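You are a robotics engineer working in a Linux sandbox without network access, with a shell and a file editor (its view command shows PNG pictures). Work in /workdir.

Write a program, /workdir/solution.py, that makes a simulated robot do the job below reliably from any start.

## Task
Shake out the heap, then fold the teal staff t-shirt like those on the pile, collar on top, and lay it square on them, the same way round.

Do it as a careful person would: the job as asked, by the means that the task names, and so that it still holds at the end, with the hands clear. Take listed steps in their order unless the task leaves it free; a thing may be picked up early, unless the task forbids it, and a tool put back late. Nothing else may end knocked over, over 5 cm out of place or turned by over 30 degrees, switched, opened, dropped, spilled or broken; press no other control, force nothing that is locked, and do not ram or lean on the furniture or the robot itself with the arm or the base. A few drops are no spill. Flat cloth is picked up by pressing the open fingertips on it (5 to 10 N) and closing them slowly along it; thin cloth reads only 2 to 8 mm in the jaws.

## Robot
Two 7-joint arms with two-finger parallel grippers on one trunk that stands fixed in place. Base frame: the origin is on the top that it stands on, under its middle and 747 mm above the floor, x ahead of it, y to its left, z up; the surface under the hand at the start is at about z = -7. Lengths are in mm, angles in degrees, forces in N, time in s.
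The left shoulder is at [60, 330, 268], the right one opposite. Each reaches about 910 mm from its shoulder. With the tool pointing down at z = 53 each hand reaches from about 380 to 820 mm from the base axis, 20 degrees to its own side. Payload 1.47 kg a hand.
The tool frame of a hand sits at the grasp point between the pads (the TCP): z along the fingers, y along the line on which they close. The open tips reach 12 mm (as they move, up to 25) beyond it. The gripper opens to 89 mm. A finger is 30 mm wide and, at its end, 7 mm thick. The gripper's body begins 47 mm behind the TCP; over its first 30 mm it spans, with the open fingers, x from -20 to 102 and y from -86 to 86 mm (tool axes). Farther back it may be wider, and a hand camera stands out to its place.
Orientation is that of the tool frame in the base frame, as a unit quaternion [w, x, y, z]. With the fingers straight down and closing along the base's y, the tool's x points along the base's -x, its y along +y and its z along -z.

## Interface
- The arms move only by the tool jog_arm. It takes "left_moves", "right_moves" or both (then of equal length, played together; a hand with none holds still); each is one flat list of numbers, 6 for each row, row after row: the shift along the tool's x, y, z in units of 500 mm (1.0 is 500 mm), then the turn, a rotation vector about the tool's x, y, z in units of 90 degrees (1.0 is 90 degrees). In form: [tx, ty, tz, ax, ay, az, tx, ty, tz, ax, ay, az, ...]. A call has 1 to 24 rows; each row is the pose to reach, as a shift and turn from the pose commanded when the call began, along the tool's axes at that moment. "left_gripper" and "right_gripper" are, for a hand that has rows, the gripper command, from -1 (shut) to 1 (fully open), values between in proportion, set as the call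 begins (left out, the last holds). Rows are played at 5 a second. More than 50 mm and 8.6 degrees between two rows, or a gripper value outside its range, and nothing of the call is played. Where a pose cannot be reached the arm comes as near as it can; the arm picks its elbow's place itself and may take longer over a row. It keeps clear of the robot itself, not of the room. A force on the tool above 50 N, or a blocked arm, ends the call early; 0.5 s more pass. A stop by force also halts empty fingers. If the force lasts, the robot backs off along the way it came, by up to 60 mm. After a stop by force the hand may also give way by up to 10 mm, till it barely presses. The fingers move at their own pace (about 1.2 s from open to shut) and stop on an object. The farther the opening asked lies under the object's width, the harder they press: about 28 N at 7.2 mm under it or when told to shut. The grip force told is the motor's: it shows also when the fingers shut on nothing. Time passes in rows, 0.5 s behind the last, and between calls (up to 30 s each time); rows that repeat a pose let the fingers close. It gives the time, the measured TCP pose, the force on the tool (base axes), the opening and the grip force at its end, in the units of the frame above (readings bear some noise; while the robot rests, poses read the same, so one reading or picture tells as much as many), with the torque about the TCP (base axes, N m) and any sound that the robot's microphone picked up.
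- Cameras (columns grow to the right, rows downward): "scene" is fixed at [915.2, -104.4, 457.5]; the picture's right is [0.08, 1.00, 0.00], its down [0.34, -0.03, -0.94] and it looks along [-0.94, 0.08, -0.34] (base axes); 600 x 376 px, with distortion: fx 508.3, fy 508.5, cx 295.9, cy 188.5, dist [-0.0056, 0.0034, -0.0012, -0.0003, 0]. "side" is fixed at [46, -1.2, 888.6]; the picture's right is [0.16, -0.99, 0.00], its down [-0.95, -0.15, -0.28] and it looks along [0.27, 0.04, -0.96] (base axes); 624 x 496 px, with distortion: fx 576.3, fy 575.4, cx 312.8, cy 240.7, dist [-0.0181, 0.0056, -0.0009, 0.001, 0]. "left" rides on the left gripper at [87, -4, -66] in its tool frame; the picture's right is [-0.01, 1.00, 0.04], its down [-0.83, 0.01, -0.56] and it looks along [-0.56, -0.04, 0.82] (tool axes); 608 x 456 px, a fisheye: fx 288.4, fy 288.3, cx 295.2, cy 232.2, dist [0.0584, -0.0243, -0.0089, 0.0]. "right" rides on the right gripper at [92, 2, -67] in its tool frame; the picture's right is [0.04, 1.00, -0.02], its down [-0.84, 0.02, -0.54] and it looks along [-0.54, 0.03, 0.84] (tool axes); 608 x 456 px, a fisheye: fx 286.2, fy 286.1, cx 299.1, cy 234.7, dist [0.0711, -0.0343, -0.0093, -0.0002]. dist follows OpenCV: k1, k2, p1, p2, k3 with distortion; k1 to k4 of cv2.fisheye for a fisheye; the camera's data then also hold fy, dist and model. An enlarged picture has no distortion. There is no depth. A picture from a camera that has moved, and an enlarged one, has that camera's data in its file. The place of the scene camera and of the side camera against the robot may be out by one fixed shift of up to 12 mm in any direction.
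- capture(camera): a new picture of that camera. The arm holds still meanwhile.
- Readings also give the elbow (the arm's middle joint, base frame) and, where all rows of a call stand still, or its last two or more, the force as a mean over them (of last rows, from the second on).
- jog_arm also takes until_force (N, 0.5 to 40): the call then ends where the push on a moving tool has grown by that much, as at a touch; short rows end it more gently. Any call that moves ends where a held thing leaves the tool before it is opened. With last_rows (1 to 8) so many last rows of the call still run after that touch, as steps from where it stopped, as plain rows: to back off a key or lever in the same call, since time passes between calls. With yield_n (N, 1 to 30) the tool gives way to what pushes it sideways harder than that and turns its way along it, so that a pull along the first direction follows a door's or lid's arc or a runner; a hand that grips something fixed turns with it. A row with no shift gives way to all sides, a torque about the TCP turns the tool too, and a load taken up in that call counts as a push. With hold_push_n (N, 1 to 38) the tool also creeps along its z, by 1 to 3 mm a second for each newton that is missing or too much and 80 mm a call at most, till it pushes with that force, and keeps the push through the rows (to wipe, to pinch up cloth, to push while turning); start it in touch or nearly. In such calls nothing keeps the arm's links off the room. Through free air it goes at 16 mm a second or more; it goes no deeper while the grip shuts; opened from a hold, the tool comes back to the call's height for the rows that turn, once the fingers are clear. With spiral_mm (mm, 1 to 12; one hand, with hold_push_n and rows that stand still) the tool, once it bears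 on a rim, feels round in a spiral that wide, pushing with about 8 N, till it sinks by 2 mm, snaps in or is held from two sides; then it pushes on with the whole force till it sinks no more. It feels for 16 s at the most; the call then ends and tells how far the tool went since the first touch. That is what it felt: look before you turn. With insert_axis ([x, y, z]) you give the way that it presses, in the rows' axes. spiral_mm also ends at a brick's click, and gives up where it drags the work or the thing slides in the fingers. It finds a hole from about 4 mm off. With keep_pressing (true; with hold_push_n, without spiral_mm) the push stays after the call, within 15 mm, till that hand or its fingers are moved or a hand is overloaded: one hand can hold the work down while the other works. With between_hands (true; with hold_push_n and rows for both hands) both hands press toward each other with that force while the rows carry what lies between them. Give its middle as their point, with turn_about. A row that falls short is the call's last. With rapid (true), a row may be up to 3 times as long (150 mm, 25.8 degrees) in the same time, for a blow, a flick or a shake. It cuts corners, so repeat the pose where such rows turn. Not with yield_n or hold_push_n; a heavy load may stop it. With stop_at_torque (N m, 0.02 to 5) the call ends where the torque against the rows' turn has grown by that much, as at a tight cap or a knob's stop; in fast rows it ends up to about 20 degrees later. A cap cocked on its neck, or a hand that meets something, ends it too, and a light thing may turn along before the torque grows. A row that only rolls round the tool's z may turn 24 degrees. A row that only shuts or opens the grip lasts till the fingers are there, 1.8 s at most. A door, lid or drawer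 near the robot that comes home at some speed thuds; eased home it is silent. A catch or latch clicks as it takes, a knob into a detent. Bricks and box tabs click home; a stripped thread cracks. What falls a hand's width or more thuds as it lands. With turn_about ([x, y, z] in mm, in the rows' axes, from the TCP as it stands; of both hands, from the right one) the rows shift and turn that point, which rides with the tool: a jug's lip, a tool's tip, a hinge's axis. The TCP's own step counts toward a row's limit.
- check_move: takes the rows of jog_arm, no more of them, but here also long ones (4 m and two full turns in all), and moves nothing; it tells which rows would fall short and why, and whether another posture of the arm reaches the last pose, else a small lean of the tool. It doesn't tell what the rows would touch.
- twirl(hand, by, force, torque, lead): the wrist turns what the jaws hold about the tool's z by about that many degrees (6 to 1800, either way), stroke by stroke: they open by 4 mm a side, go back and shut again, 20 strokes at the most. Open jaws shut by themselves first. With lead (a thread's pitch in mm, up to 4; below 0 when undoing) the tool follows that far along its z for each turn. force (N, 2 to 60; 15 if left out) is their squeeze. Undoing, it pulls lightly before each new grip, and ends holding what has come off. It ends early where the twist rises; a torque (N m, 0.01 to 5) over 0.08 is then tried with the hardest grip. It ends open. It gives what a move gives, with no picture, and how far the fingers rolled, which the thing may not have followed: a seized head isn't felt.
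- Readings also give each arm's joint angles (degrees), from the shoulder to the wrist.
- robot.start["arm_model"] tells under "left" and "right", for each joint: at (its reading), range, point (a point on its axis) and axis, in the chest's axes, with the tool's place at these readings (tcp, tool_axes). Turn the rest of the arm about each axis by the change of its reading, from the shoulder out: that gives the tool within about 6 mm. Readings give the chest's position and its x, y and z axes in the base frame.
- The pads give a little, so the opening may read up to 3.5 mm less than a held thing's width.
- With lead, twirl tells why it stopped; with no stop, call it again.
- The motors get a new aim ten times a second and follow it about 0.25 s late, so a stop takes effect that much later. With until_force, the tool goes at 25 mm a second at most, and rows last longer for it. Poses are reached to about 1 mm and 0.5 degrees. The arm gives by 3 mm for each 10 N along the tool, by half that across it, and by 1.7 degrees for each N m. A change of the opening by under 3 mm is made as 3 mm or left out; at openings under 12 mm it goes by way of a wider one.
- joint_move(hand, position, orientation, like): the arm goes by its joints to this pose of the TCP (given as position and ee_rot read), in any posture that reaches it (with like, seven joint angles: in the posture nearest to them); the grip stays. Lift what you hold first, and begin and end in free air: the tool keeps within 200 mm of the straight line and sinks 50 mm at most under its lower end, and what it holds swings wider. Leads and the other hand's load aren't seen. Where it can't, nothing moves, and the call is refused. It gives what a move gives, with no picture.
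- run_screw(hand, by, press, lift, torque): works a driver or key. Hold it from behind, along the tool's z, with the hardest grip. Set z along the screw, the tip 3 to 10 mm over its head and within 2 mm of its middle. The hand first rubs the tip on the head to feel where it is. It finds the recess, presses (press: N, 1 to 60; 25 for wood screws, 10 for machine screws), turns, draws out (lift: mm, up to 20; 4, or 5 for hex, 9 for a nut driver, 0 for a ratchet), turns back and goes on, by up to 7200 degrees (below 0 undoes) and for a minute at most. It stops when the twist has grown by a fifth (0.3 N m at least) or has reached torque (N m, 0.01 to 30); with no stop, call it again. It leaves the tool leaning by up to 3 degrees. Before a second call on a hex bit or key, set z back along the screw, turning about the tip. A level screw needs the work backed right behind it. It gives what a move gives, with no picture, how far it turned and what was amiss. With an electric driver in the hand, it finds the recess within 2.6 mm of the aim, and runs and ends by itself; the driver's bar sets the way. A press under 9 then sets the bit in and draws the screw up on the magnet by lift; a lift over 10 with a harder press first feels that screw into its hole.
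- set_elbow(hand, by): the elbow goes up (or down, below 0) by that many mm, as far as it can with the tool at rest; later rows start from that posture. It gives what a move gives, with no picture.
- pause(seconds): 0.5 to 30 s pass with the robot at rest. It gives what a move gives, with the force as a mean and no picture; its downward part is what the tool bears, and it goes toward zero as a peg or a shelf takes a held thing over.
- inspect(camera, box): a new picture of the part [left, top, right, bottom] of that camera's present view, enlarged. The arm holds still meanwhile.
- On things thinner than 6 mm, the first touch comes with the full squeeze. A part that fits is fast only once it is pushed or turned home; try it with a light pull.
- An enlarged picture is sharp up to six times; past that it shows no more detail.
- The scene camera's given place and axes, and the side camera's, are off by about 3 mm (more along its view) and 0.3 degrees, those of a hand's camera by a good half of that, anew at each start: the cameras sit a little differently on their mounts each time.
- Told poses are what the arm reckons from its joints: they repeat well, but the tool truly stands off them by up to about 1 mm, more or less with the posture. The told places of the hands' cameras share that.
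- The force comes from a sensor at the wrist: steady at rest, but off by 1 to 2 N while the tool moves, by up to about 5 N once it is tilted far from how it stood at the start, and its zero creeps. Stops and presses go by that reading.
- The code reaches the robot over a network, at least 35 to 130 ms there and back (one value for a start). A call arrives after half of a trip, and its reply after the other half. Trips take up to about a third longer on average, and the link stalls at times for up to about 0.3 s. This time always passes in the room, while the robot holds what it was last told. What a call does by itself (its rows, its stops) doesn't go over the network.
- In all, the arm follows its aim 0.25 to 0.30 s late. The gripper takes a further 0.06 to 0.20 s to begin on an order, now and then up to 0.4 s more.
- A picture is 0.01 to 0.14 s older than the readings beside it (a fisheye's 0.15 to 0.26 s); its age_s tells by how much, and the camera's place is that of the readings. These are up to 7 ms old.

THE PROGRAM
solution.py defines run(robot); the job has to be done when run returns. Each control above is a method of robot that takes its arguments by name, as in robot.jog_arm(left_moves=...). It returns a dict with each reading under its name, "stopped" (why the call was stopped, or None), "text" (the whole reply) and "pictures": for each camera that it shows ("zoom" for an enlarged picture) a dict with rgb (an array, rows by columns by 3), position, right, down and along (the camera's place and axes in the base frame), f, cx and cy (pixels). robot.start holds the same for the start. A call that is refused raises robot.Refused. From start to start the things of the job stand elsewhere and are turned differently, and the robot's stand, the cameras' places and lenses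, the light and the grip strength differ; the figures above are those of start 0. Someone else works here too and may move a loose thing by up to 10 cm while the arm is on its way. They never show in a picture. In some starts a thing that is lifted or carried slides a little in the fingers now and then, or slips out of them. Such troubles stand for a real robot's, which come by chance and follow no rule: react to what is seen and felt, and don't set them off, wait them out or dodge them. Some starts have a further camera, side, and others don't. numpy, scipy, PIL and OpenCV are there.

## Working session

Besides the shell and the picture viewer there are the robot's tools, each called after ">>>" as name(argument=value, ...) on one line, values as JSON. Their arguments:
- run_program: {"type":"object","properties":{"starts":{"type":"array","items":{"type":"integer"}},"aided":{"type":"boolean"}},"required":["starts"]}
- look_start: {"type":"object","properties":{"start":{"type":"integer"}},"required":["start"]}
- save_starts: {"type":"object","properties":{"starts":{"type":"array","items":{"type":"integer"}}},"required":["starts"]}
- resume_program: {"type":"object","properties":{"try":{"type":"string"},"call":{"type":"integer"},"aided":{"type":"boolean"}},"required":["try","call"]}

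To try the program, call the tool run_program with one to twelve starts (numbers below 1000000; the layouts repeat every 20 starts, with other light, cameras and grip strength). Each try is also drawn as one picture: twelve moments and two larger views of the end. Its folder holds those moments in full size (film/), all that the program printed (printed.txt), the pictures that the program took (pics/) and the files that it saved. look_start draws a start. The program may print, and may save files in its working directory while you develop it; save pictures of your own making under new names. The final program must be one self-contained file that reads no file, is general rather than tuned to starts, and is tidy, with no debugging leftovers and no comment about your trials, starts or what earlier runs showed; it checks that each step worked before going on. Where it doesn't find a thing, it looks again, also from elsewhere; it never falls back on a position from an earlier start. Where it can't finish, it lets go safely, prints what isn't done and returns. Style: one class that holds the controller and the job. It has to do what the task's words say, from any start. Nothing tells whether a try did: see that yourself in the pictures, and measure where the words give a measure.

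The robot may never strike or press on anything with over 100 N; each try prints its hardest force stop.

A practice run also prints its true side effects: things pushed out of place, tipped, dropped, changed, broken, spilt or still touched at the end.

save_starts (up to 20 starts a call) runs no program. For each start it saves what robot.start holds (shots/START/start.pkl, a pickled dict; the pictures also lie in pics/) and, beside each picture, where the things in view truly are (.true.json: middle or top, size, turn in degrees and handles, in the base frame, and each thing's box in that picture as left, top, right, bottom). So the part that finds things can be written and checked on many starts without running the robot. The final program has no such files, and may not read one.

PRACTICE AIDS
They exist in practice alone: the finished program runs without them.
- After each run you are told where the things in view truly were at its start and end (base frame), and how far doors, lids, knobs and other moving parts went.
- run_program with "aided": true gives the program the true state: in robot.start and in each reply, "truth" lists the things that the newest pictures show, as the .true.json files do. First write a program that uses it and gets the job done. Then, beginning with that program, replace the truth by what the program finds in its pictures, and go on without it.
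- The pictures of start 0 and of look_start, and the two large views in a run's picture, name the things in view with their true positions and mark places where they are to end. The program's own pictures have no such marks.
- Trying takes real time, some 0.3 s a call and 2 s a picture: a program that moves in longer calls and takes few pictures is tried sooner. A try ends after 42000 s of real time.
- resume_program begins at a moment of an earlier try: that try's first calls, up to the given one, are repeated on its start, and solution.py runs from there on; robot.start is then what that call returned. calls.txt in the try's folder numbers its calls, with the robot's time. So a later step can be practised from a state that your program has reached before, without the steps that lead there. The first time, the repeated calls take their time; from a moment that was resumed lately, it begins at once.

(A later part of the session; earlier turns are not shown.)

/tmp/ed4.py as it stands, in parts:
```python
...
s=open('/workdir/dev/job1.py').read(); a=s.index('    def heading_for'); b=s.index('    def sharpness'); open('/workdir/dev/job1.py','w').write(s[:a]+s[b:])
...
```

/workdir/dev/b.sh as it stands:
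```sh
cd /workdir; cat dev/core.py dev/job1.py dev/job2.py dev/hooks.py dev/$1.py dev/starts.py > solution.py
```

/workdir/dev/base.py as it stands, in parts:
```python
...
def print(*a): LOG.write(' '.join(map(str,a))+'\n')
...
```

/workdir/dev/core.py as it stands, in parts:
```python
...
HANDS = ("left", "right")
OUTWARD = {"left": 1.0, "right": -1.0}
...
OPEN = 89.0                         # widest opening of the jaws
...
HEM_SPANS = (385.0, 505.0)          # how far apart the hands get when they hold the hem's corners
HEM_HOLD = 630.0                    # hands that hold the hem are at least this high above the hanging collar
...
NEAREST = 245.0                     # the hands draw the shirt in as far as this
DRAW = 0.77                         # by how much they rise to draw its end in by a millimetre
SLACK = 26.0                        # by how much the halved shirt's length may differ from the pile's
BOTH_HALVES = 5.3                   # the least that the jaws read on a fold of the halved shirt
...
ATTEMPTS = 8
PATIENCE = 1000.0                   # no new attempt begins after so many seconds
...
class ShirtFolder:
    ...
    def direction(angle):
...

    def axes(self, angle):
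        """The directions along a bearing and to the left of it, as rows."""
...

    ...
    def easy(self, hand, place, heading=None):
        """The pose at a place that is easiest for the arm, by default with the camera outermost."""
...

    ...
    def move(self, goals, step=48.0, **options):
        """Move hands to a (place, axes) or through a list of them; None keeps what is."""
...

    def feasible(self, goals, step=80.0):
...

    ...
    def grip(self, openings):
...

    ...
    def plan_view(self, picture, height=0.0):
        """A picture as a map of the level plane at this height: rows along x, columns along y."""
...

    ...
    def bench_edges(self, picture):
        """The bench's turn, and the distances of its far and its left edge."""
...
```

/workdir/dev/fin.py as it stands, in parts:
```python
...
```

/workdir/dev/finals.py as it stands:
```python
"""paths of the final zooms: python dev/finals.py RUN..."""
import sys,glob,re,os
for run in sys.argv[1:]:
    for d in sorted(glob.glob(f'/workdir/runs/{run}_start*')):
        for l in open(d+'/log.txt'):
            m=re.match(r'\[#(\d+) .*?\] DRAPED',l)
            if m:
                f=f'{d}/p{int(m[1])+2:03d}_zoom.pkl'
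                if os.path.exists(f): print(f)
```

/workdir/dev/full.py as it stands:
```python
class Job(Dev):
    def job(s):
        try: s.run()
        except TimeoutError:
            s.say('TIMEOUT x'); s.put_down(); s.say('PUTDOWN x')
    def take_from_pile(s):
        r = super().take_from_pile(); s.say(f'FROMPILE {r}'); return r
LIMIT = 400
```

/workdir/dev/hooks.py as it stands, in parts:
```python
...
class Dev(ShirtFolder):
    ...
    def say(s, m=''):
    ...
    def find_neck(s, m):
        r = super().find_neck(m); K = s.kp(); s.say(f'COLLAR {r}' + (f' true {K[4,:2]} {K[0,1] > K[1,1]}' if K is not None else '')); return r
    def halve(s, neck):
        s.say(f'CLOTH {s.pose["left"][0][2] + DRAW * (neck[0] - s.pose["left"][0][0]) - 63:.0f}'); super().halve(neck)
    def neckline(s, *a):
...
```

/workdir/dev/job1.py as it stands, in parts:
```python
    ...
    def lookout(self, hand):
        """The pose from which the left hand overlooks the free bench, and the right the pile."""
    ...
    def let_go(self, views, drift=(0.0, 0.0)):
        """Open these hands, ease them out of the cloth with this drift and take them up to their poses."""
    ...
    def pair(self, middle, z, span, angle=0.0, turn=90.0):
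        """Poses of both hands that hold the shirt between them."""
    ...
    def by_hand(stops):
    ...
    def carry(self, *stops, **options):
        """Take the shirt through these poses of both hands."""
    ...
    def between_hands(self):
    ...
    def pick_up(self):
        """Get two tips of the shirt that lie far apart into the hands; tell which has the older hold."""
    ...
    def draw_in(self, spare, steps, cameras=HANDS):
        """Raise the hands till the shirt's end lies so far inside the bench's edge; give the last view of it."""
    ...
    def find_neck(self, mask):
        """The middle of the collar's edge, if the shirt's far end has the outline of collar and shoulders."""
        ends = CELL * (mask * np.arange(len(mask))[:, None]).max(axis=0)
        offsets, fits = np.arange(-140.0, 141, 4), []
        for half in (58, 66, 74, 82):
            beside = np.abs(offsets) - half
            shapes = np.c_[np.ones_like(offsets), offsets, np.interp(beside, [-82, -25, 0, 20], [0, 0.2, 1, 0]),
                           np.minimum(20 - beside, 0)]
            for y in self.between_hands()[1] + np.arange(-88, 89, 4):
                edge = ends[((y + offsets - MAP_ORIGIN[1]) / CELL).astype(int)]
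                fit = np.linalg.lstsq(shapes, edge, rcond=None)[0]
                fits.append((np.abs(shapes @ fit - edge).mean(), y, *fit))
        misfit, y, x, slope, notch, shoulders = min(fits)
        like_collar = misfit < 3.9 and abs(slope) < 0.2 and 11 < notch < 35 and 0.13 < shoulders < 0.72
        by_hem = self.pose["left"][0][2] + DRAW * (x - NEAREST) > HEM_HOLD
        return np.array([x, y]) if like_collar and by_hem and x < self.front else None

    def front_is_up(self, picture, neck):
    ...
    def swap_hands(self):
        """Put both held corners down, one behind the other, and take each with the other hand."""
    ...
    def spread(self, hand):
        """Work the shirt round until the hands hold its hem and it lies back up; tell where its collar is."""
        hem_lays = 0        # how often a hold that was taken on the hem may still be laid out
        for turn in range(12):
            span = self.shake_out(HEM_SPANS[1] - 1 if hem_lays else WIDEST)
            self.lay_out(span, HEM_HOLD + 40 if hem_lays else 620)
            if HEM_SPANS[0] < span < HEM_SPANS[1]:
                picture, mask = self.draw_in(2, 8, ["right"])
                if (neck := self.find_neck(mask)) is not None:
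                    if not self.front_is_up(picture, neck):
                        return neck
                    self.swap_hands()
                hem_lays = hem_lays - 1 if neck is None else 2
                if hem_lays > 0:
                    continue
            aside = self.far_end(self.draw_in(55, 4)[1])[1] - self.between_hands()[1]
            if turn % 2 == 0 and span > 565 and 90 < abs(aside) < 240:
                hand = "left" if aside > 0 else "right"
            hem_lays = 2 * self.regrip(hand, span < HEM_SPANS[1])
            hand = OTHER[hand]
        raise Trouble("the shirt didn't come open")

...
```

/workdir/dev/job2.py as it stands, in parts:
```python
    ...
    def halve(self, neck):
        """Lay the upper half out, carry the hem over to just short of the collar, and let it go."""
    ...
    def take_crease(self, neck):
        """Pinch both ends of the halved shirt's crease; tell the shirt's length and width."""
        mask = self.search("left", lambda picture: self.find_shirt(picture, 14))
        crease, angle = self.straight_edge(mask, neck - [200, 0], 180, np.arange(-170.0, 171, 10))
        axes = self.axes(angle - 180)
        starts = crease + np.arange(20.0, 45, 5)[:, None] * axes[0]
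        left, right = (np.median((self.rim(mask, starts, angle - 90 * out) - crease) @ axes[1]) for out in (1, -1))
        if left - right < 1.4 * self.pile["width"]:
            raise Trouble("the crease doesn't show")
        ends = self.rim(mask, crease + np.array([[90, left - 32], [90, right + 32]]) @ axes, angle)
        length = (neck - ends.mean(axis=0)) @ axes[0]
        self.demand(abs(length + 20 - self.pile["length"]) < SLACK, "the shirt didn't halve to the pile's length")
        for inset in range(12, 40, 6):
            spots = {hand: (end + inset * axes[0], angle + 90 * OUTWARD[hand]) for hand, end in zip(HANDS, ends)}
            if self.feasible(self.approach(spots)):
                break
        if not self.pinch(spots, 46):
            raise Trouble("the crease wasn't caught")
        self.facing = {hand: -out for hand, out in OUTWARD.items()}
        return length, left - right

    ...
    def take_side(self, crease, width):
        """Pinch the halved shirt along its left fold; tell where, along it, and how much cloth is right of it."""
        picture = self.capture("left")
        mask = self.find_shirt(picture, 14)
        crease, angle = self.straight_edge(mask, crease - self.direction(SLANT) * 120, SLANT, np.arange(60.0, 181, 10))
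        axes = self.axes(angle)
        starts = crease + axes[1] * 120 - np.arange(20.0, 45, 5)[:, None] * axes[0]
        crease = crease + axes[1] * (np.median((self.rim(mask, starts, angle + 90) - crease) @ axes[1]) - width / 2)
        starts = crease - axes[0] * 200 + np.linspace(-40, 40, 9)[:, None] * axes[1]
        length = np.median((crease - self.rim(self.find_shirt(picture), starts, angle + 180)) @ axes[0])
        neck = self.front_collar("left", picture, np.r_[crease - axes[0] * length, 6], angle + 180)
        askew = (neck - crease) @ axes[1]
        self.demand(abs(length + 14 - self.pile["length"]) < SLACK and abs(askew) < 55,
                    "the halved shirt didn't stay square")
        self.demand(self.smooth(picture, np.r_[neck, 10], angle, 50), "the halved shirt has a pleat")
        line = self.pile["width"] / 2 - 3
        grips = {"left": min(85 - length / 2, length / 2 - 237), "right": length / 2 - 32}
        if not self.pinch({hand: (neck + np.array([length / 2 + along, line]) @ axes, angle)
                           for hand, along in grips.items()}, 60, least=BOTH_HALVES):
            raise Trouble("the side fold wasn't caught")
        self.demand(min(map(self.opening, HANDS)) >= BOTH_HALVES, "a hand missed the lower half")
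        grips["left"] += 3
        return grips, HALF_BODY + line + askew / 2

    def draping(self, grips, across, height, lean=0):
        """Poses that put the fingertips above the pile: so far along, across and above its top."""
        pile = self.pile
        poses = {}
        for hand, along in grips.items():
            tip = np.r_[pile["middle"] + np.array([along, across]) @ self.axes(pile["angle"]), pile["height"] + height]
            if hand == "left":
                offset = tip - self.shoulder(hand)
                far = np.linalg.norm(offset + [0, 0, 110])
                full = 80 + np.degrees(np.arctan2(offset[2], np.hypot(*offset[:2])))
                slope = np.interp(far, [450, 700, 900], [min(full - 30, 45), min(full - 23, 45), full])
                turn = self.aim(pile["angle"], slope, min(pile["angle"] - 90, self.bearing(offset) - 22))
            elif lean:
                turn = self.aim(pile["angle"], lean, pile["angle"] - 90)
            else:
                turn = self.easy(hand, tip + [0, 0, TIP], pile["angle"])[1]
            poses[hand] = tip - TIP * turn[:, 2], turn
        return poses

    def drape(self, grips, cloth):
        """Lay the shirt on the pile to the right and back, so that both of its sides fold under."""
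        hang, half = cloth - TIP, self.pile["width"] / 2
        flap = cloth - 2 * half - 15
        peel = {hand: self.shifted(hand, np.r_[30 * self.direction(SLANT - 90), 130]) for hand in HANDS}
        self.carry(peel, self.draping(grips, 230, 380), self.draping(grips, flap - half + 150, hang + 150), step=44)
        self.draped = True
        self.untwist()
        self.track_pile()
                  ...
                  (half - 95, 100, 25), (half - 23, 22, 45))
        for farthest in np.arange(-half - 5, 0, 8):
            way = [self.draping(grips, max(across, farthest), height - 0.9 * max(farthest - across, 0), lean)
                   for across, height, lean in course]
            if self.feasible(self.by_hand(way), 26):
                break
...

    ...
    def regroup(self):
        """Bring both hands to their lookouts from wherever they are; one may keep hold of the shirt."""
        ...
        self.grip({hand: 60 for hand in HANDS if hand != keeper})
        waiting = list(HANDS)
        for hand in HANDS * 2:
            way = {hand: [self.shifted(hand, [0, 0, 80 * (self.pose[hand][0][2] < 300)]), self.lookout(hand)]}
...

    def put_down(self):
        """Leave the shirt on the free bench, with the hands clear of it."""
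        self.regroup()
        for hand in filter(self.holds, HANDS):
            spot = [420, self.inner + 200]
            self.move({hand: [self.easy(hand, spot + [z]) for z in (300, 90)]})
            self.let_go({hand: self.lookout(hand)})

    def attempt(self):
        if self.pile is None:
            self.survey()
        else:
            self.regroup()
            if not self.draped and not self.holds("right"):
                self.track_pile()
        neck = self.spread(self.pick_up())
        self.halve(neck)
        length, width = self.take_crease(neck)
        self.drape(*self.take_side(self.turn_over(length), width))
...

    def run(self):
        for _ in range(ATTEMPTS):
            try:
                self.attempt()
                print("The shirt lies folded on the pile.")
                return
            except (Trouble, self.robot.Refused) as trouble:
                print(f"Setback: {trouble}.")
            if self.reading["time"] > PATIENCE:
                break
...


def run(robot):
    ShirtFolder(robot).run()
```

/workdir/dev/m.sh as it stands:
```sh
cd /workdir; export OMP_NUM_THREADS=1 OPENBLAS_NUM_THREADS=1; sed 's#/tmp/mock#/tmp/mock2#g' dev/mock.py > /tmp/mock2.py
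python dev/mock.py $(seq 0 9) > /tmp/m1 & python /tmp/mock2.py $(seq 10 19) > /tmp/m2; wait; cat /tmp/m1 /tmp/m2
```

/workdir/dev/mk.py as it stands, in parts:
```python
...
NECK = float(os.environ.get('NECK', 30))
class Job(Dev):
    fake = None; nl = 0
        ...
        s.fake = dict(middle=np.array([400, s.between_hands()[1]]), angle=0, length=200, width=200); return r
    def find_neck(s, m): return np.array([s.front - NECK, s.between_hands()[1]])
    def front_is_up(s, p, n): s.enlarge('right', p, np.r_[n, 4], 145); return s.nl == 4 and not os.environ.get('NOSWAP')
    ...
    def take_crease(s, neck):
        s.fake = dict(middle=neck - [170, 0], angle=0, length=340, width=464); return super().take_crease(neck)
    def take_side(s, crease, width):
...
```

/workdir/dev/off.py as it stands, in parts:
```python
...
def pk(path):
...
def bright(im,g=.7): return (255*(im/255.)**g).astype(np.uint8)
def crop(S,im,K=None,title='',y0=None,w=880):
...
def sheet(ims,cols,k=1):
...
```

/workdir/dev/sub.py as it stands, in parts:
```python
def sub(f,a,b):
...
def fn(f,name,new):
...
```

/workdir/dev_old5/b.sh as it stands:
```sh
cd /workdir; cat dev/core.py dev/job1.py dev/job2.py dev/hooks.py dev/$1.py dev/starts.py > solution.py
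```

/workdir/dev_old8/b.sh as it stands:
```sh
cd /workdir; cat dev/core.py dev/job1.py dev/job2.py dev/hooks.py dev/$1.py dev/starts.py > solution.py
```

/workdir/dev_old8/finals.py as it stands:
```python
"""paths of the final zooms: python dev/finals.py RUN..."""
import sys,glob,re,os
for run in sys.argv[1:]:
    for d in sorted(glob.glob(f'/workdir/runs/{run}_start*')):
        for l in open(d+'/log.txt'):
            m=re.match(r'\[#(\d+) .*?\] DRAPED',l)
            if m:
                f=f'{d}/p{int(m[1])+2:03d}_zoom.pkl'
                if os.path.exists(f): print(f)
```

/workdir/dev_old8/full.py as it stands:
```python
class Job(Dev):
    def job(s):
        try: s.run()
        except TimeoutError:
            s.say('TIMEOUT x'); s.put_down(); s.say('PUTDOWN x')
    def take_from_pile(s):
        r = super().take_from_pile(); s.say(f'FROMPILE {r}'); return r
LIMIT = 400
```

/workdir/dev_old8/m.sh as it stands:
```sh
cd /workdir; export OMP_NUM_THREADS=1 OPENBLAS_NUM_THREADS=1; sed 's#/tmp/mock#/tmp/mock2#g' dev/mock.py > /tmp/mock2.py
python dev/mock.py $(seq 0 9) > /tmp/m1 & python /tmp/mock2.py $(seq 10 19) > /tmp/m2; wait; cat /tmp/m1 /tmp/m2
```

View /workdir/v/a.jpg

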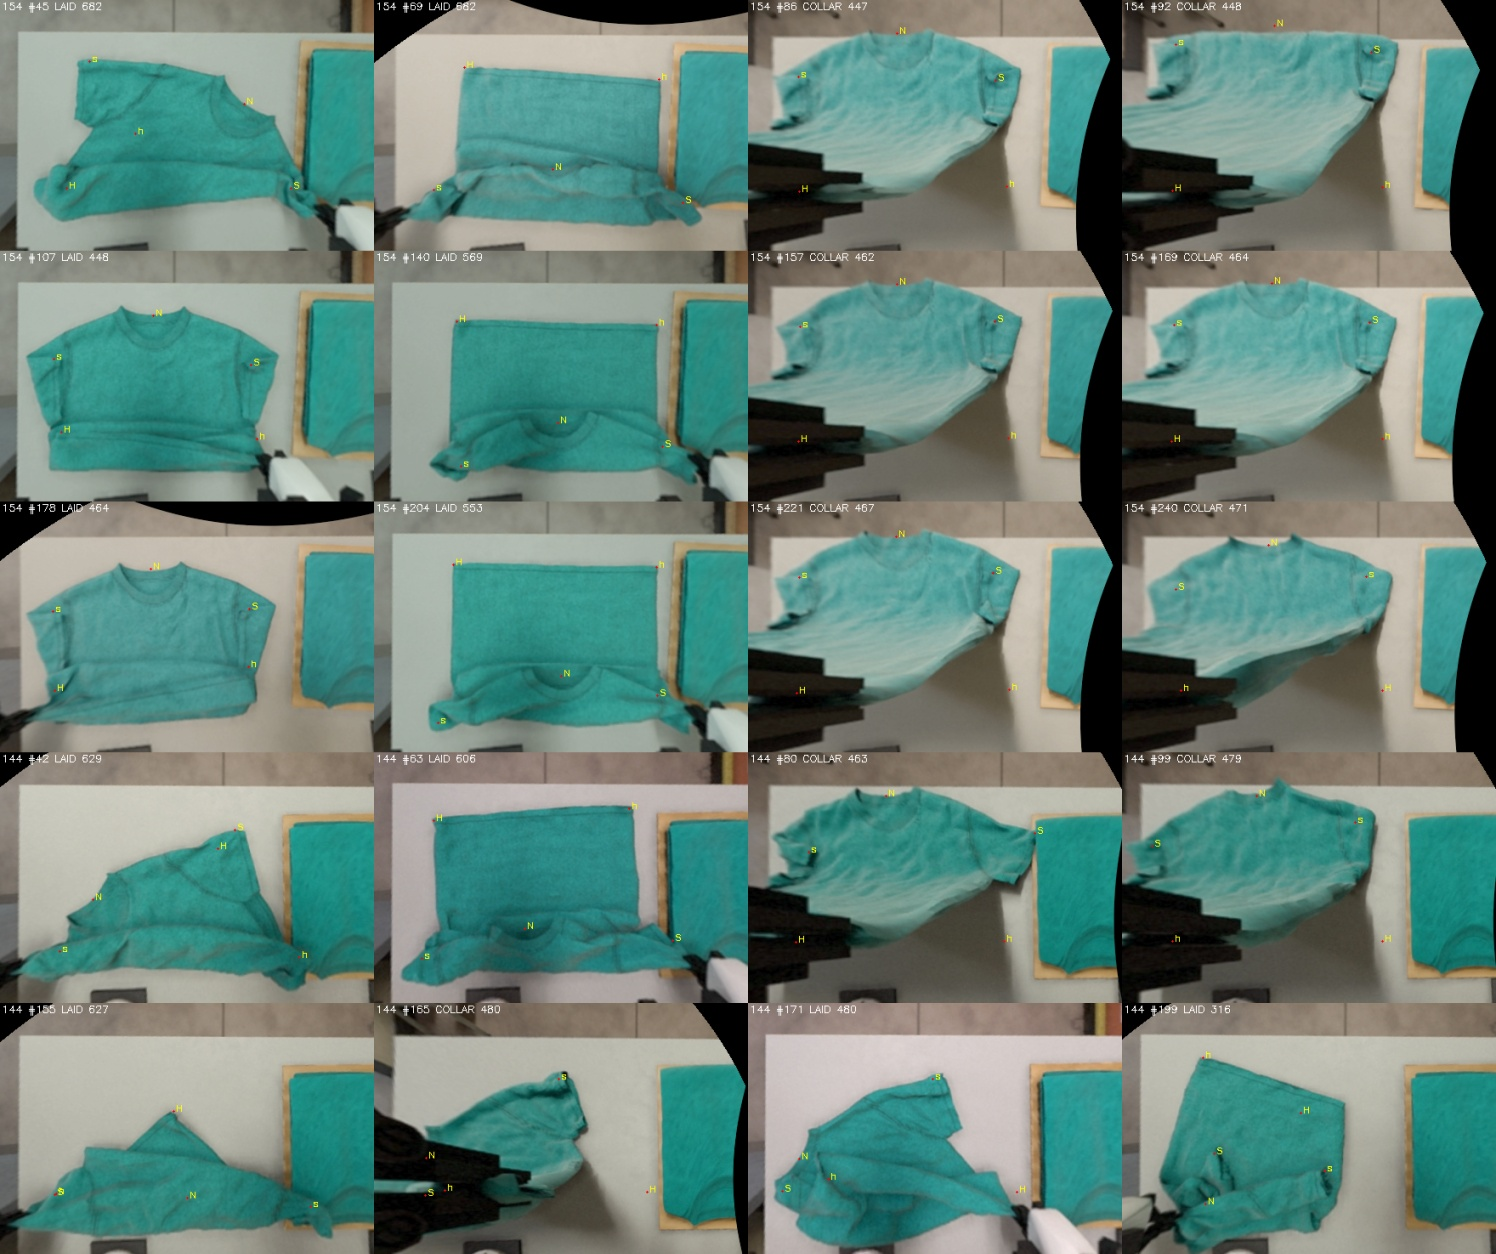

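```bash
cd /workdir && for d in runs/021_start154 runs/020_start134 runs/018_start114 runs/016_start94; do grep -m1 "middle" $d/log.txt | cut -c1-60; done; cat > /tmp/c.py <<'EOF'
import sys; sys.path.insert(0,'/workdir/dev')
from off import *
S,_,_=pk('/workdir/runs/021_start154/p086_right.pkl'); ims=[]
for f in sorted(glob.glob('/workdir/runs/021_start154/p*_left.pkl'))[:2]+['/workdir/runs/021_start154/p107_left.pkl']:
    _,p,K=pk(f); print(S.bench_edges(p)); im=bright(S.plan_view(p)); im[int(S.front/2),::6]=(255,0,0); ims.append(crop(S,im)[:150])
sheet(ims,3,1.15)
EOF
python /tmp/c.py
```

```text
614.0 590.0 -59 [ 0.  0. -8.] {'middle': [396.3, -216.0], 'a
612.0 588.0 -56 [ 0.  0. -8.] {'middle': [399.0, -214.9], 'a
612.0 588.0 -56 [ 0.  0. -8.] {'middle': [399.2, -212.7], 'a
606.0 586.0 -59 [ 0.  0. -8.] {'middle': [397.5, -214.9], 'a
(np.float64(1.0658141036401503e-14), np.float64(614.0), np.float64(590.0))
(np.float64(1.0658141036401503e-14), np.float64(614.0), np.float64(590.0))
(np.float64(1.0658141036401503e-14), np.float64(614.0), np.float64(590.0))
```

View /workdir/v/a.jpg

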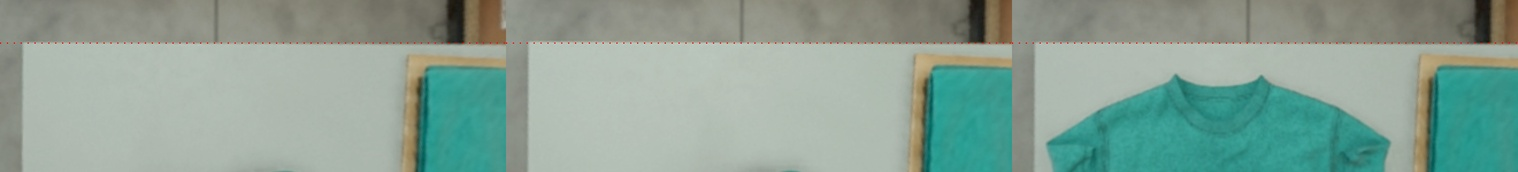

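```bash
cd /workdir && python dev/fin.py 4 $(python dev/finals.py 015 016 018 021 | tr ' ' '\n' | grep -E "start(69|89|109|149|140|100|80|60|119|99)/") | cut -c1-200; ls runs/021_start149/film; sed -n 98,112p runs/021_start149/calls.txt | cut -c1-150
```

```text
s/018_start100/p102_zoom.pkl L,W 336 265 far,near,left(f,m,n),right(f,m,n): pile [ 168 -164  133  135  138 -134 -134 -137] diff [  7   1   1   7   3   4 -11   6] N [-167.  -15.]
s/018_start109/p110_zoom.pkl L,W 334 265 far,near,left(f,m,n),right(f,m,n): pile [ 167 -162  133  135  137 -133 -132 -140] diff [-1  6 15 -7 -2 -1 -5  7] N [-152.    3.]
s/021_start140/p133_zoom.pkl L,W 338 267 far,near,left(f,m,n),right(f,m,n): pile [ 168 -166  133  135  138 -136 -135 -138] diff [ 0 11 -4 -5 -5  5  1  6] N [-145.  -10.]
s/021_start149/p110_zoom.pkl L,W 337 267 far,near,left(f,m,n),right(f,m,n): pile [ 168 -166  134  135  137 -133 -134 -143] diff [-1  3  4  7  7  0 -5  8] N [-162.   11.]
00_0s.png
01_20s.png
02_35s.png
03_60s.png
04_76s.png
05_97s.png
06_112s.png
07_136s.png
08_156s.png
09_183s.png
10_207s.png
11_241s.png
98 212.9 s jog_arm
99 214.2 s jog_arm
100 217.0 s jog_arm
101 222.0 s jog_arm
102 222.2 s capture
103 228.1 s jog_arm
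104 230.6 s jog_arm
105 232.0 s jog_arm
106 235.7 s jog_arm
107 238.1 s joint_move
108 240.5 s jog_arm
109 240.6 s capture
110 240.7 s inspect
111 240.9 s capture
112 241.0 s inspect
```

View /workdir/v/a.jpg

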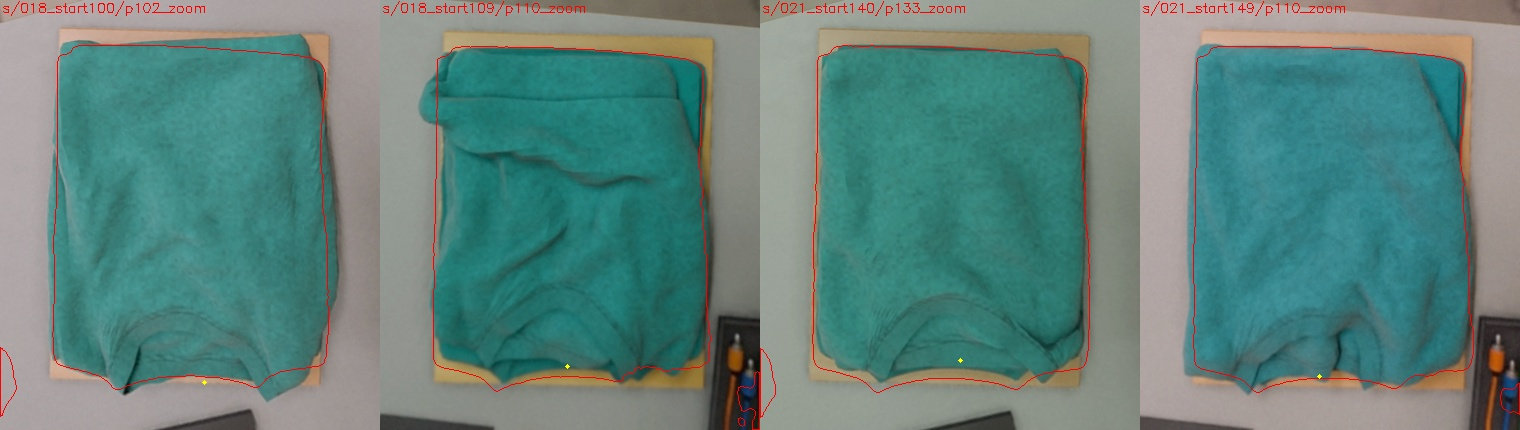

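```bash
cd /workdir && grep -c "infeasible (26" runs/021_start149/log.txt runs/021_start140/log.txt; for d in runs/021_start*; do grep HHSSN $d/log.txt | awk '{print $3}' | sort -n | tail -1; done | tr '\n' ' '; cat dev/sub.py; python - <<'EOF'
import sys; sys.path.insert(0,'/workdir/dev')
from sub import *
J1,J2,C,H='/workdir/dev/job1.py','/workdir/dev/job2.py','/workdir/dev/core.py','/workdir/dev/hooks.py'
sub(J1,'''"""The middle of the collar's edge, if the shirt's far end has the outline of collar and shoulders."""''','''"""The middle of the collar's edge and the shirt's bearing, if its far end is collar and shoulders."""''')
sub(J1,'''        return np.array([x, y]) if like_collar and by_hem and x < self.front else None
''','''        if not (like_collar and by_hem and x < self.front):
            return None
        return np.array([x, y]), np.degrees(((y - self.between_hands()[1]) / HEM_HOLD - slope) / 2)
''')
sub(J1,'''            if HEM_SPANS[0] < span < HEM_SPANS[1]:
                picture, mask = self.draw_in(2, 8, ["right"])
                if (neck := self.find_neck(mask)) is not None:
                    if not self.front_is_up(picture, neck):
                        return neck
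                    self.swap_hands()
                hem_lays = hem_lays - 1 if neck is None else 2
''','''            if HEM_SPANS[0] < span < HEM_SPANS[1]:
                for spare in (2, 18):
                    picture, mask = self.draw_in(spare, 8, ["right"])
                    if collar := self.find_neck(mask):
                        if not self.front_is_up(picture, collar[0]):
                            return collar
                        self.swap_hands()
                        break
                hem_lays = 2 if collar else hem_lays - 1
''')
sub(J1,"tell where its collar is.","tell how its collar lies.")
fn(J2,'halve','''    def halve(self, neck, angle):
        """Lay the upper half out, carry the hem over to just short of the collar, and let it go."""
        span, ahead = self.span(), self.direction(angle)
        deeper = 0.3 * span * np.radians(angle - 2)     # the shirt turns toward the hand with the deeper hold

        def stop(back, z, slope, slack=0):
            run, rise = deeper * self.direction(slope)
            return {hand: (place - OUTWARD[hand] * np.r_[run * ahead, rise], turn)
                    for hand, (place, turn) in self.pair(neck - back * ahead, z, span - slack, angle).items()}

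        for farthest in np.linspace(min(375, neck[0] - 200), neck[0] - NEAREST - 30, 5):
            way = [stop(farthest, 680 - farthest, 120), stop(min(farthest, 300), 345, 100), stop(250, 290, 80),
                   stop(150, 185, 50), stop(35, 46, 0, 14)]
            if self.feasible(self.by_hand(way), 44):
                break
        self.carry(*way, step=44)
        self.let_go({hand: self.lookout(hand) for hand in HANDS}, 25 * ahead)
''')
sub(J2,'abs(length + 20 - self.pile["length"])','abs(length + 10 - self.pile["length"])')
sub(J2,'abs(length + 14 - self.pile["length"])','abs(length + 4 - self.pile["length"])')
sub(C,'SLACK = 26.0','SLACK = 22.0')
sub(J2,'''        neck = self.spread(self.pick_up())
        self.halve(neck)
''','''        neck, angle = self.spread(self.pick_up())
        self.halve(neck, angle)
''')
sub(J2,'''    def draping(self, grips, across, height, lean=0):
        """Poses that put the fingertips above the pile: so far along, across and above its top."""
        pile = self.pile
        poses = {}
        for hand, along in grips.items():
            tip = np.r_[pile["middle"] + np.array([along, across]) @ self.axes(pile["angle"]), pile["height"] + height]
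''','''    def draping(self, grips, across, height, lean=0, farthest=-np.inf):
        """Poses that put the fingertips so far along, across and above the pile; the left may have to lag."""
        pile, lag = self.pile, max(farthest - across, 0)
        inward = lag ** 2 / (4 * (grips["right"] - grips["left"]))
        poses = {}
        for hand, along in grips.items():
            offset = np.array([along + OUTWARD[hand] * inward, across + lag * (hand == "left")])
            tip = np.r_[pile["middle"] + offset @ self.axes(pile["angle"]), pile["height"] + height]
''')
sub(J2,'''            way = [self.draping(grips, max(across, farthest), height - 0.9 * max(farthest - across, 0), lean)
                   for across, height, lean in course]
''','''            way = [self.draping(grips, *stop, farthest) for stop in course]
''')
sub(J2,'''        waiting = list(HANDS)
        for hand in HANDS * 2:''','''        waiting = sorted(HANDS, key=self.holds)
        for hand in waiting * 2:''')
sub(H,"def halve(s, neck):","def halve(s, neck, angle):")
sub(H,"super().halve(neck)","super().halve(neck, angle)")
sub(H,"s.say(f'COLLAR {r}'","s.say(f'COLLAR {r and np.r_[r[0], 10 * r[1]]}'")
sub('/workdir/dev/mk.py',"return np.array([s.front - NECK, s.between_hands()[1]])","return np.array([s.front - NECK, s.between_hands()[1] + 9 * ANG]), ANG")
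sub('/workdir/dev/mk.py',"class Job","ANG = float(os.environ.get('ANG', 2))\nclass Job")
sub('/workdir/dev/mk.py',"middle=neck - [170, 0], angle=0,","middle=neck - 170 * s.direction(ANG), angle=ANG,")
EOF
sh dev/b.sh mk; ANG=6.5 NECK=22 sh dev/m.sh;  sh dev/b.sh mk3; python dev/mock.py 0 9
```

```text
runs/021_start149/log.txt:7
runs/021_start140/log.txt:0
0.53 0.49 0.55 0.52 0.53 0.5 0.52 0.52 0.59 0.5 0.49 0.52 def sub(f,a,b):
    f='/workdir/dev/'+f.split('/')[-1]; s=open(f).read(); assert s.count(a)==1,(f,a,s.count(a)); open(f,'w').write(s.replace(a,b))
def fn(f,name,new):
    f='/workdir/dev/'+f; s=open(f).read(); a=s.index(f'    def {name}(')
    import re
    m=re.search(r'\n    (def |@|# ---)',s[a:]); b=a+m.start() if m else len(s)
    open(f,'w').write(s[:a]+new.strip('\n')+'\n'+s[b:])
0 t 157 gap (20, 42, (13, 13)) j3 46 0 | [#80 3s t=157] ValueError('The truth value of an array with more than one element is ambiguous. Use a.any() or a.all()')
1 t 154 gap (84, 20, (11, 16)) j3 72 0 | [#79 3s t=154] ValueError('The truth value of an array with more than one element is ambiguous. Use a.any() or a.all()')
2 t 156 gap (87, 20, (11, 16)) j3 52 0 | [#80 3s t=156] ValueError('The truth value of an array with more than one element is ambiguous. Use a.any() or a.all()')
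3 t 157 gap (46, 20, (11, 16)) j3 71 0 | [#79 3s t=157] ValueError('The truth value of an array with more than one element is ambiguous. Use a.any() or a.all()')
4 t 154 gap (75, 20, (11, 16)) j3 57 0 | [#79 3s t=154] ValueError('The truth value of an array with more than one element is ambiguous. Use a.any() or a.all()')
5 t 154 gap (71, 10, ()) j3 56 0 | [#79 3s t=154] ValueError('The truth value of an array with more than one element is ambiguous. Use a.any() or a.all()')
6 t 153 gap (72, 20, (11, 16)) j3 60 0 | [#78 3s t=153] ValueError('The truth value of an array with more than one element is ambiguous. Use a.any() or a.all()')
7 t 157 gap (80, 10, ()) j3 57 0 | [#80 3s t=157] ValueError('The truth value of an array with more than one element is ambiguous. Use a.any() or a.all()')
8 t 154 gap (76, 10, ()) j3 52 0 | [#78 3s t=154] ValueError('The truth value of an array with more than one element is ambiguous. Use a.any() or a.all()')
9 t 155 gap (11, 41, (13, 12)) j3 37 0 | [#80 3s t=155] ValueError('The truth value of an array with more than one element is ambiguous. Use a.any() or a.all()')
10 t 154 gap (55, 20, (11, 16)) j3 62 0 | [#79 3s t=154] ValueError('The truth value of an array with more than one element is ambiguous. Use a.any() or a.all()')
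11 t 155 gap (99, 10, ()) j3 58 0 | [#79 3s t=155] ValueError('The truth value of an array with more than one element is ambiguous. Use a.any() or a.all()')
12 t 156 gap (44, 10, ()) j3 53 0 | [#80 3s t=156] ValueError('The truth value of an array with more than one element is ambiguous. Use a.any() or a.all()')
13 t 155 gap (67, 10, ()) j3 57 0 | [#80 3s t=155] ValueError('The truth value of an array with more than one element is ambiguous. Use a.any() or a.all()')
14 t 153 gap (80, 20, (11, 16)) j3 73 0 | [#78 3s t=153] ValueError('The truth value of an array with more than one element is ambiguous. Use a.any() or a.all()')
15 t 155 gap (96, 20, (11, 16)) j3 55 0 | [#80 3s t=155] ValueError('The truth value of an array with more than one element is ambiguous. Use a.any() or a.all()')
16 t 158 gap (79, 20, (11, 16)) j3 53 0 | [#80 3s t=158] ValueError('The truth value of an array with more than one element is ambiguous. Use a.any() or a.all()')
17 t 149 gap (101, 20, (11, 16)) j3 62 0 | [#75 3s t=149] ValueError('The truth value of an array with more than one element is ambiguous. Use a.any() or a.all()')
18 t 152 gap (96, 20, (11, 16)) j3 57 0 | [#78 3s t=152] ValueError('The truth value of an array with more than one element is ambiguous. Use a.any() or a.all()')
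19 t 157 gap (54, 20, (11, 16)) j3 57 0 | [#80 3s t=157] ValueError('The truth value of an array with more than one element is ambiguous. Use a.any() or a.all()')
0 t 130 gap (10, 54, (16, 15)) j3 31 0 | [ 346. -377.] -12 (0, 16, 12) (0, 11, 11) (0, 27, 12) (0, 24, 12)
9 t 140 gap (9, 56, (16, 15)) j3 38 0 | [ 364. -450.] 10 (8, 5, 18) (10, 10, 14) (9, 16, 15) (6, 10, 11)Traceback (most recent call last):
  File "<stdin>", line 28, in <module>
  File "/workdir/dev/sub.py", line 4, in fn
    f='/workdir/dev/'+f; s=open(f).read(); a=s.index(f'    def {name}(')
                           ~~~~^^^
FileNotFoundError: [Errno 2] No such file or directory: '/workdir/dev//workdir/dev/job2.py'
```

```bash
cd /workdir && python - <<'EOF'
import sys; sys.path.insert(0,'/workdir/dev')
from sub import *
J1,J2,C,H='job1.py','job2.py','core.py','hooks.py'
fn(J2,'halve','''    def halve(self, neck, angle):
        """Lay the upper half out, carry the hem over to just short of the collar, and let it go."""
        span, ahead = self.span(), self.direction(angle)
        deeper = 0.3 * span * np.radians(angle - 2)     # the shirt turns toward the hand with the deeper hold

        def stop(back, z, slope, slack=0):
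            run, rise = deeper * self.direction(slope)
            return {hand: (place - OUTWARD[hand] * np.r_[run * ahead, rise], turn)
                    for hand, (place, turn) in self.pair(neck - back * ahead, z, span - slack, angle).items()}

        for farthest in np.linspace(min(375, neck[0] - 200), neck[0] - NEAREST - 30, 5):
            way = [stop(farthest, 680 - farthest, 120), stop(min(farthest, 300), 345, 100), stop(250, 290, 80),
                   stop(150, 185, 50), stop(35, 46, 0, 14)]
            if self.feasible(self.by_hand(way), 44):
                break
        self.carry(*way, step=44)
        self.let_go({hand: self.lookout(hand) for hand in HANDS}, 25 * ahead)
''')
sub(J2,'abs(length + 20 - self.pile["length"])','abs(length + 10 - self.pile["length"])')
sub(J2,'abs(length + 14 - self.pile["length"])','abs(length + 4 - self.pile["length"])')
sub(C,'SLACK = 26.0','SLACK = 22.0')
sub(J2,'''        neck = self.spread(self.pick_up())
        self.halve(neck)
''','''        neck, angle = self.spread(self.pick_up())
        self.halve(neck, angle)
''')
sub(J2,'''    def draping(self, grips, across, height, lean=0):
        """Poses that put the fingertips above the pile: so far along, across and above its top."""
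        pile = self.pile
        poses = {}
        for hand, along in grips.items():
            tip = np.r_[pile["middle"] + np.array([along, across]) @ self.axes(pile["angle"]), pile["height"] + height]
''','''    def draping(self, grips, across, height, lean=0, farthest=-np.inf):
        """Poses that put the fingertips so far along, across and above the pile; the left may have to lag."""
        pile, lag = self.pile, max(farthest - across, 0)
        inward = lag ** 2 / (4 * (grips["right"] - grips["left"]))
        poses = {}
        for hand, along in grips.items():
            offset = np.array([along + OUTWARD[hand] * inward, across + lag * (hand == "left")])
            tip = np.r_[pile["middle"] + offset @ self.axes(pile["angle"]), pile["height"] + height]
''')
sub(J2,'''            way = [self.draping(grips, max(across, farthest), height - 0.9 * max(farthest - across, 0), lean)
                   for across, height, lean in course]
''','''            way = [self.draping(grips, *stop, farthest) for stop in course]
''')
sub(J2,'''        waiting = list(HANDS)
        for hand in HANDS * 2:''','''        waiting = sorted(HANDS, key=self.holds)
        for hand in waiting * 2:''')
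sub(H,"def halve(s, neck):","def halve(s, neck, angle):")
sub(H,"super().halve(neck)","super().halve(neck, angle)")
sub(H,"s.say(f'COLLAR {r}'","s.say(f'COLLAR {r and np.r_[r[0], 10 * r[1]]}'")
sub('mk.py',"return np.array([s.front - NECK, s.between_hands()[1]])","return np.array([s.front - NECK, s.between_hands()[1] + 9 * ANG]), ANG")
sub('mk.py',"class Job","ANG = float(os.environ.get('ANG', 2))\nclass Job")
sub('mk.py',"middle=neck - [170, 0], angle=0,","middle=neck - 170 * s.direction(ANG), angle=ANG,")
EOF
sh dev/b.sh mk; ANG=6.5 NECK=22 sh dev/m.sh | cut -c1-150;  sh dev/b.sh mk3; python dev/mock.py 0 9
```

```text
0 t 254 gap (16, 104, ()) j3 55 1 | [#126 5s t=254] DONE
1 t 244 gap (13, 119, (17, 10)) j3 72 0 | [#124 4s t=244] DONE
2 t 252 gap (12, 122, (17, 10)) j3 53 0 | [#127 5s t=252] DONE
3 t 247 gap (7, 100, ()) j3 71 0 | [#123 5s t=247] DONE
4 t 243 gap (15, 105, ()) j3 57 0 | [#123 5s t=243] DONE
5 t 247 gap (15, 105, ()) j3 90 0 | [#125 5s t=247] DONE
6 t 243 gap (14, 104, ()) j3 60 0 | [#122 5s t=243] DONE
7 t 249 gap (15, 108, ()) j3 57 0 | [#126 4s t=249] DONE
8 t 244 gap (8, 104, ()) j3 83 0 | [#121 5s t=244] DONE
9 t 256 gap (11, 41, (13, 12)) j3 61 10 | [#127 6s t=256] DONE
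10 t 243 gap (15, 102, ()) j3 62 0 | [#123 4s t=243] DONE
11 t 247 gap (14, 119, (17, 10)) j3 58 0 | [#124 4s t=247] DONE
12 t 257 gap (13, 124, (17, 10)) j3 56 0 | [#129 5s t=257] DONE
13 t 247 gap (12, 105, ()) j3 88 0 | [#125 5s t=247] DONE
14 t 241 gap (16, 104, ()) j3 73 0 | [#122 5s t=241] DONE
15 t 250 gap (13, 107, ()) j3 55 0 | [#126 5s t=250] DONE
16 t 250 gap (11, 117, (17, 10)) j3 74 0 | [#125 5s t=250] DONE
17 t 237 gap (14, 100, ()) j3 62 0 | [#118 4s t=237] DONE
18 t 249 gap (12, 105, ()) j3 60 4 | [#125 5s t=249] DONE
19 t 250 gap (0, 102, ()) j3 57 0 | [#125 5s t=250] DONE
0 t 130 gap (10, 54, (16, 15)) j3 31 0 | [ 346. -377.] -12 (0, 16, 12) (0, 11, 11) (0, 27, 12) (0, 24, 12)
9 t 141 gap (9, 56, (16, 15)) j3 38 0 | [ 364. -450.] 10 (8, 4, 18) (10, 10, 14) (9, 16, 15) (6, 10, 11)
```

```bash
cd /workdir && python - <<'EOF'
import sys; sys.path.insert(0,'/workdir/dev')
from sub import *
fn('job2.py','put_down','''    def put_down(self):
        """Leave the shirt on the free bench, with the hands clear of it."""
        self.regroup()
        for hand in filter(self.holds, HANDS):
            spot = [420, self.inner + 200]
            self.move({hand: [self.easy(hand, spot + [z]) for z in (300, 90)]})
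            self.let_go({hand: self.lookout(hand)})

    def succeeds(self, step):
        try:
            step()
        except (Trouble, self.robot.Refused) as trouble:
            print(f"Setback: {trouble}.")
            return False
        return True
''')
s=open('dev/job2.py').read(); a=s.index('    def run(self):'); b=s.index('\n\ndef run(robot)')
open('dev/job2.py','w').write(s[:a]+'''    def run(self):
        for _ in range(ATTEMPTS):
            if self.reading["time"] < PATIENCE and self.succeeds(self.attempt):
                print("The shirt lies folded on the pile.")
                return
        if not any(self.succeeds(self.put_down) for _ in range(2)):
            self.succeeds(lambda: self.grip(dict.fromkeys(HANDS, OPEN)))
        print("Not done: the shirt doesn't lie neatly folded on the pile.")
'''+s[b:])
EOF
sh dev/b.sh mk; for a in -4 2 9; do ANG=$a NECK=25 sh dev/m.sh | awk '{printf "%s:%s%s/%s ", $1, $5, $NF, $(NF-5)}'; echo; done
```

```text
0:(12,DONE/0 1:(13,DONE/0 2:(11,DONE/0 3:(13,DONE/0 4:(15,DONE/0 5:(15,DONE/0 6:(14,DONE/0 7:(15,DONE/0 8:(9,DONE/0 9:(11,DONE/9 10:(15,DONE/0 11:(14,DONE/0 12:(13,DONE/0 13:(13,DONE/0 14:(16,DONE/0 15:(13,DONE/0 16:(11,DONE/0 17:(14,DONE/0 18:(12,DONE/0 19:(7,DONE/0 
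0:(18,DONE/0 1:(13,DONE/0 2:(12,DONE/0 3:(11,DONE/0 4:(15,DONE/0 5:(15,DONE/0 6:(14,DONE/0 7:(15,DONE/0 8:(9,DONE/0 9:(11,DONE/9 10:(15,DONE/0 11:(14,DONE/0 12:(13,DONE/0 13:(13,DONE/0 14:(16,DONE/0 15:(13,DONE/0 16:(11,DONE/0 17:(14,DONE/0 18:(12,DONE/0 19:(1,DONE/0 
0:(9,DONE/1 1:(13,DONE/0 2:(12,DONE/0 3:(5,DONE/0 4:(15,DONE/0 5:(15,DONE/0 6:(14,DONE/0 7:(15,DONE/0 8:(9,DONE/0 9:(11,DONE/10 10:(14,DONE/0 11:(14,DONE/0 12:(13,DONE/1 13:(13,DONE/0 14:(16,DONE/0 15:(13,DONE/2 16:(11,DONE/0 17:(14,DONE/0 18:(47,69.]')/no 19:(-1,DONE/0 
```

```bash
cd /workdir && sed -i 's/^LIMIT = 400/LIMIT = 310/' dev/full.py && sh dev/b.sh full && python -c "import ast;ast.parse(open('solution.py').read())" && cp -r dev dev_old9
```

```text
(no output)
```

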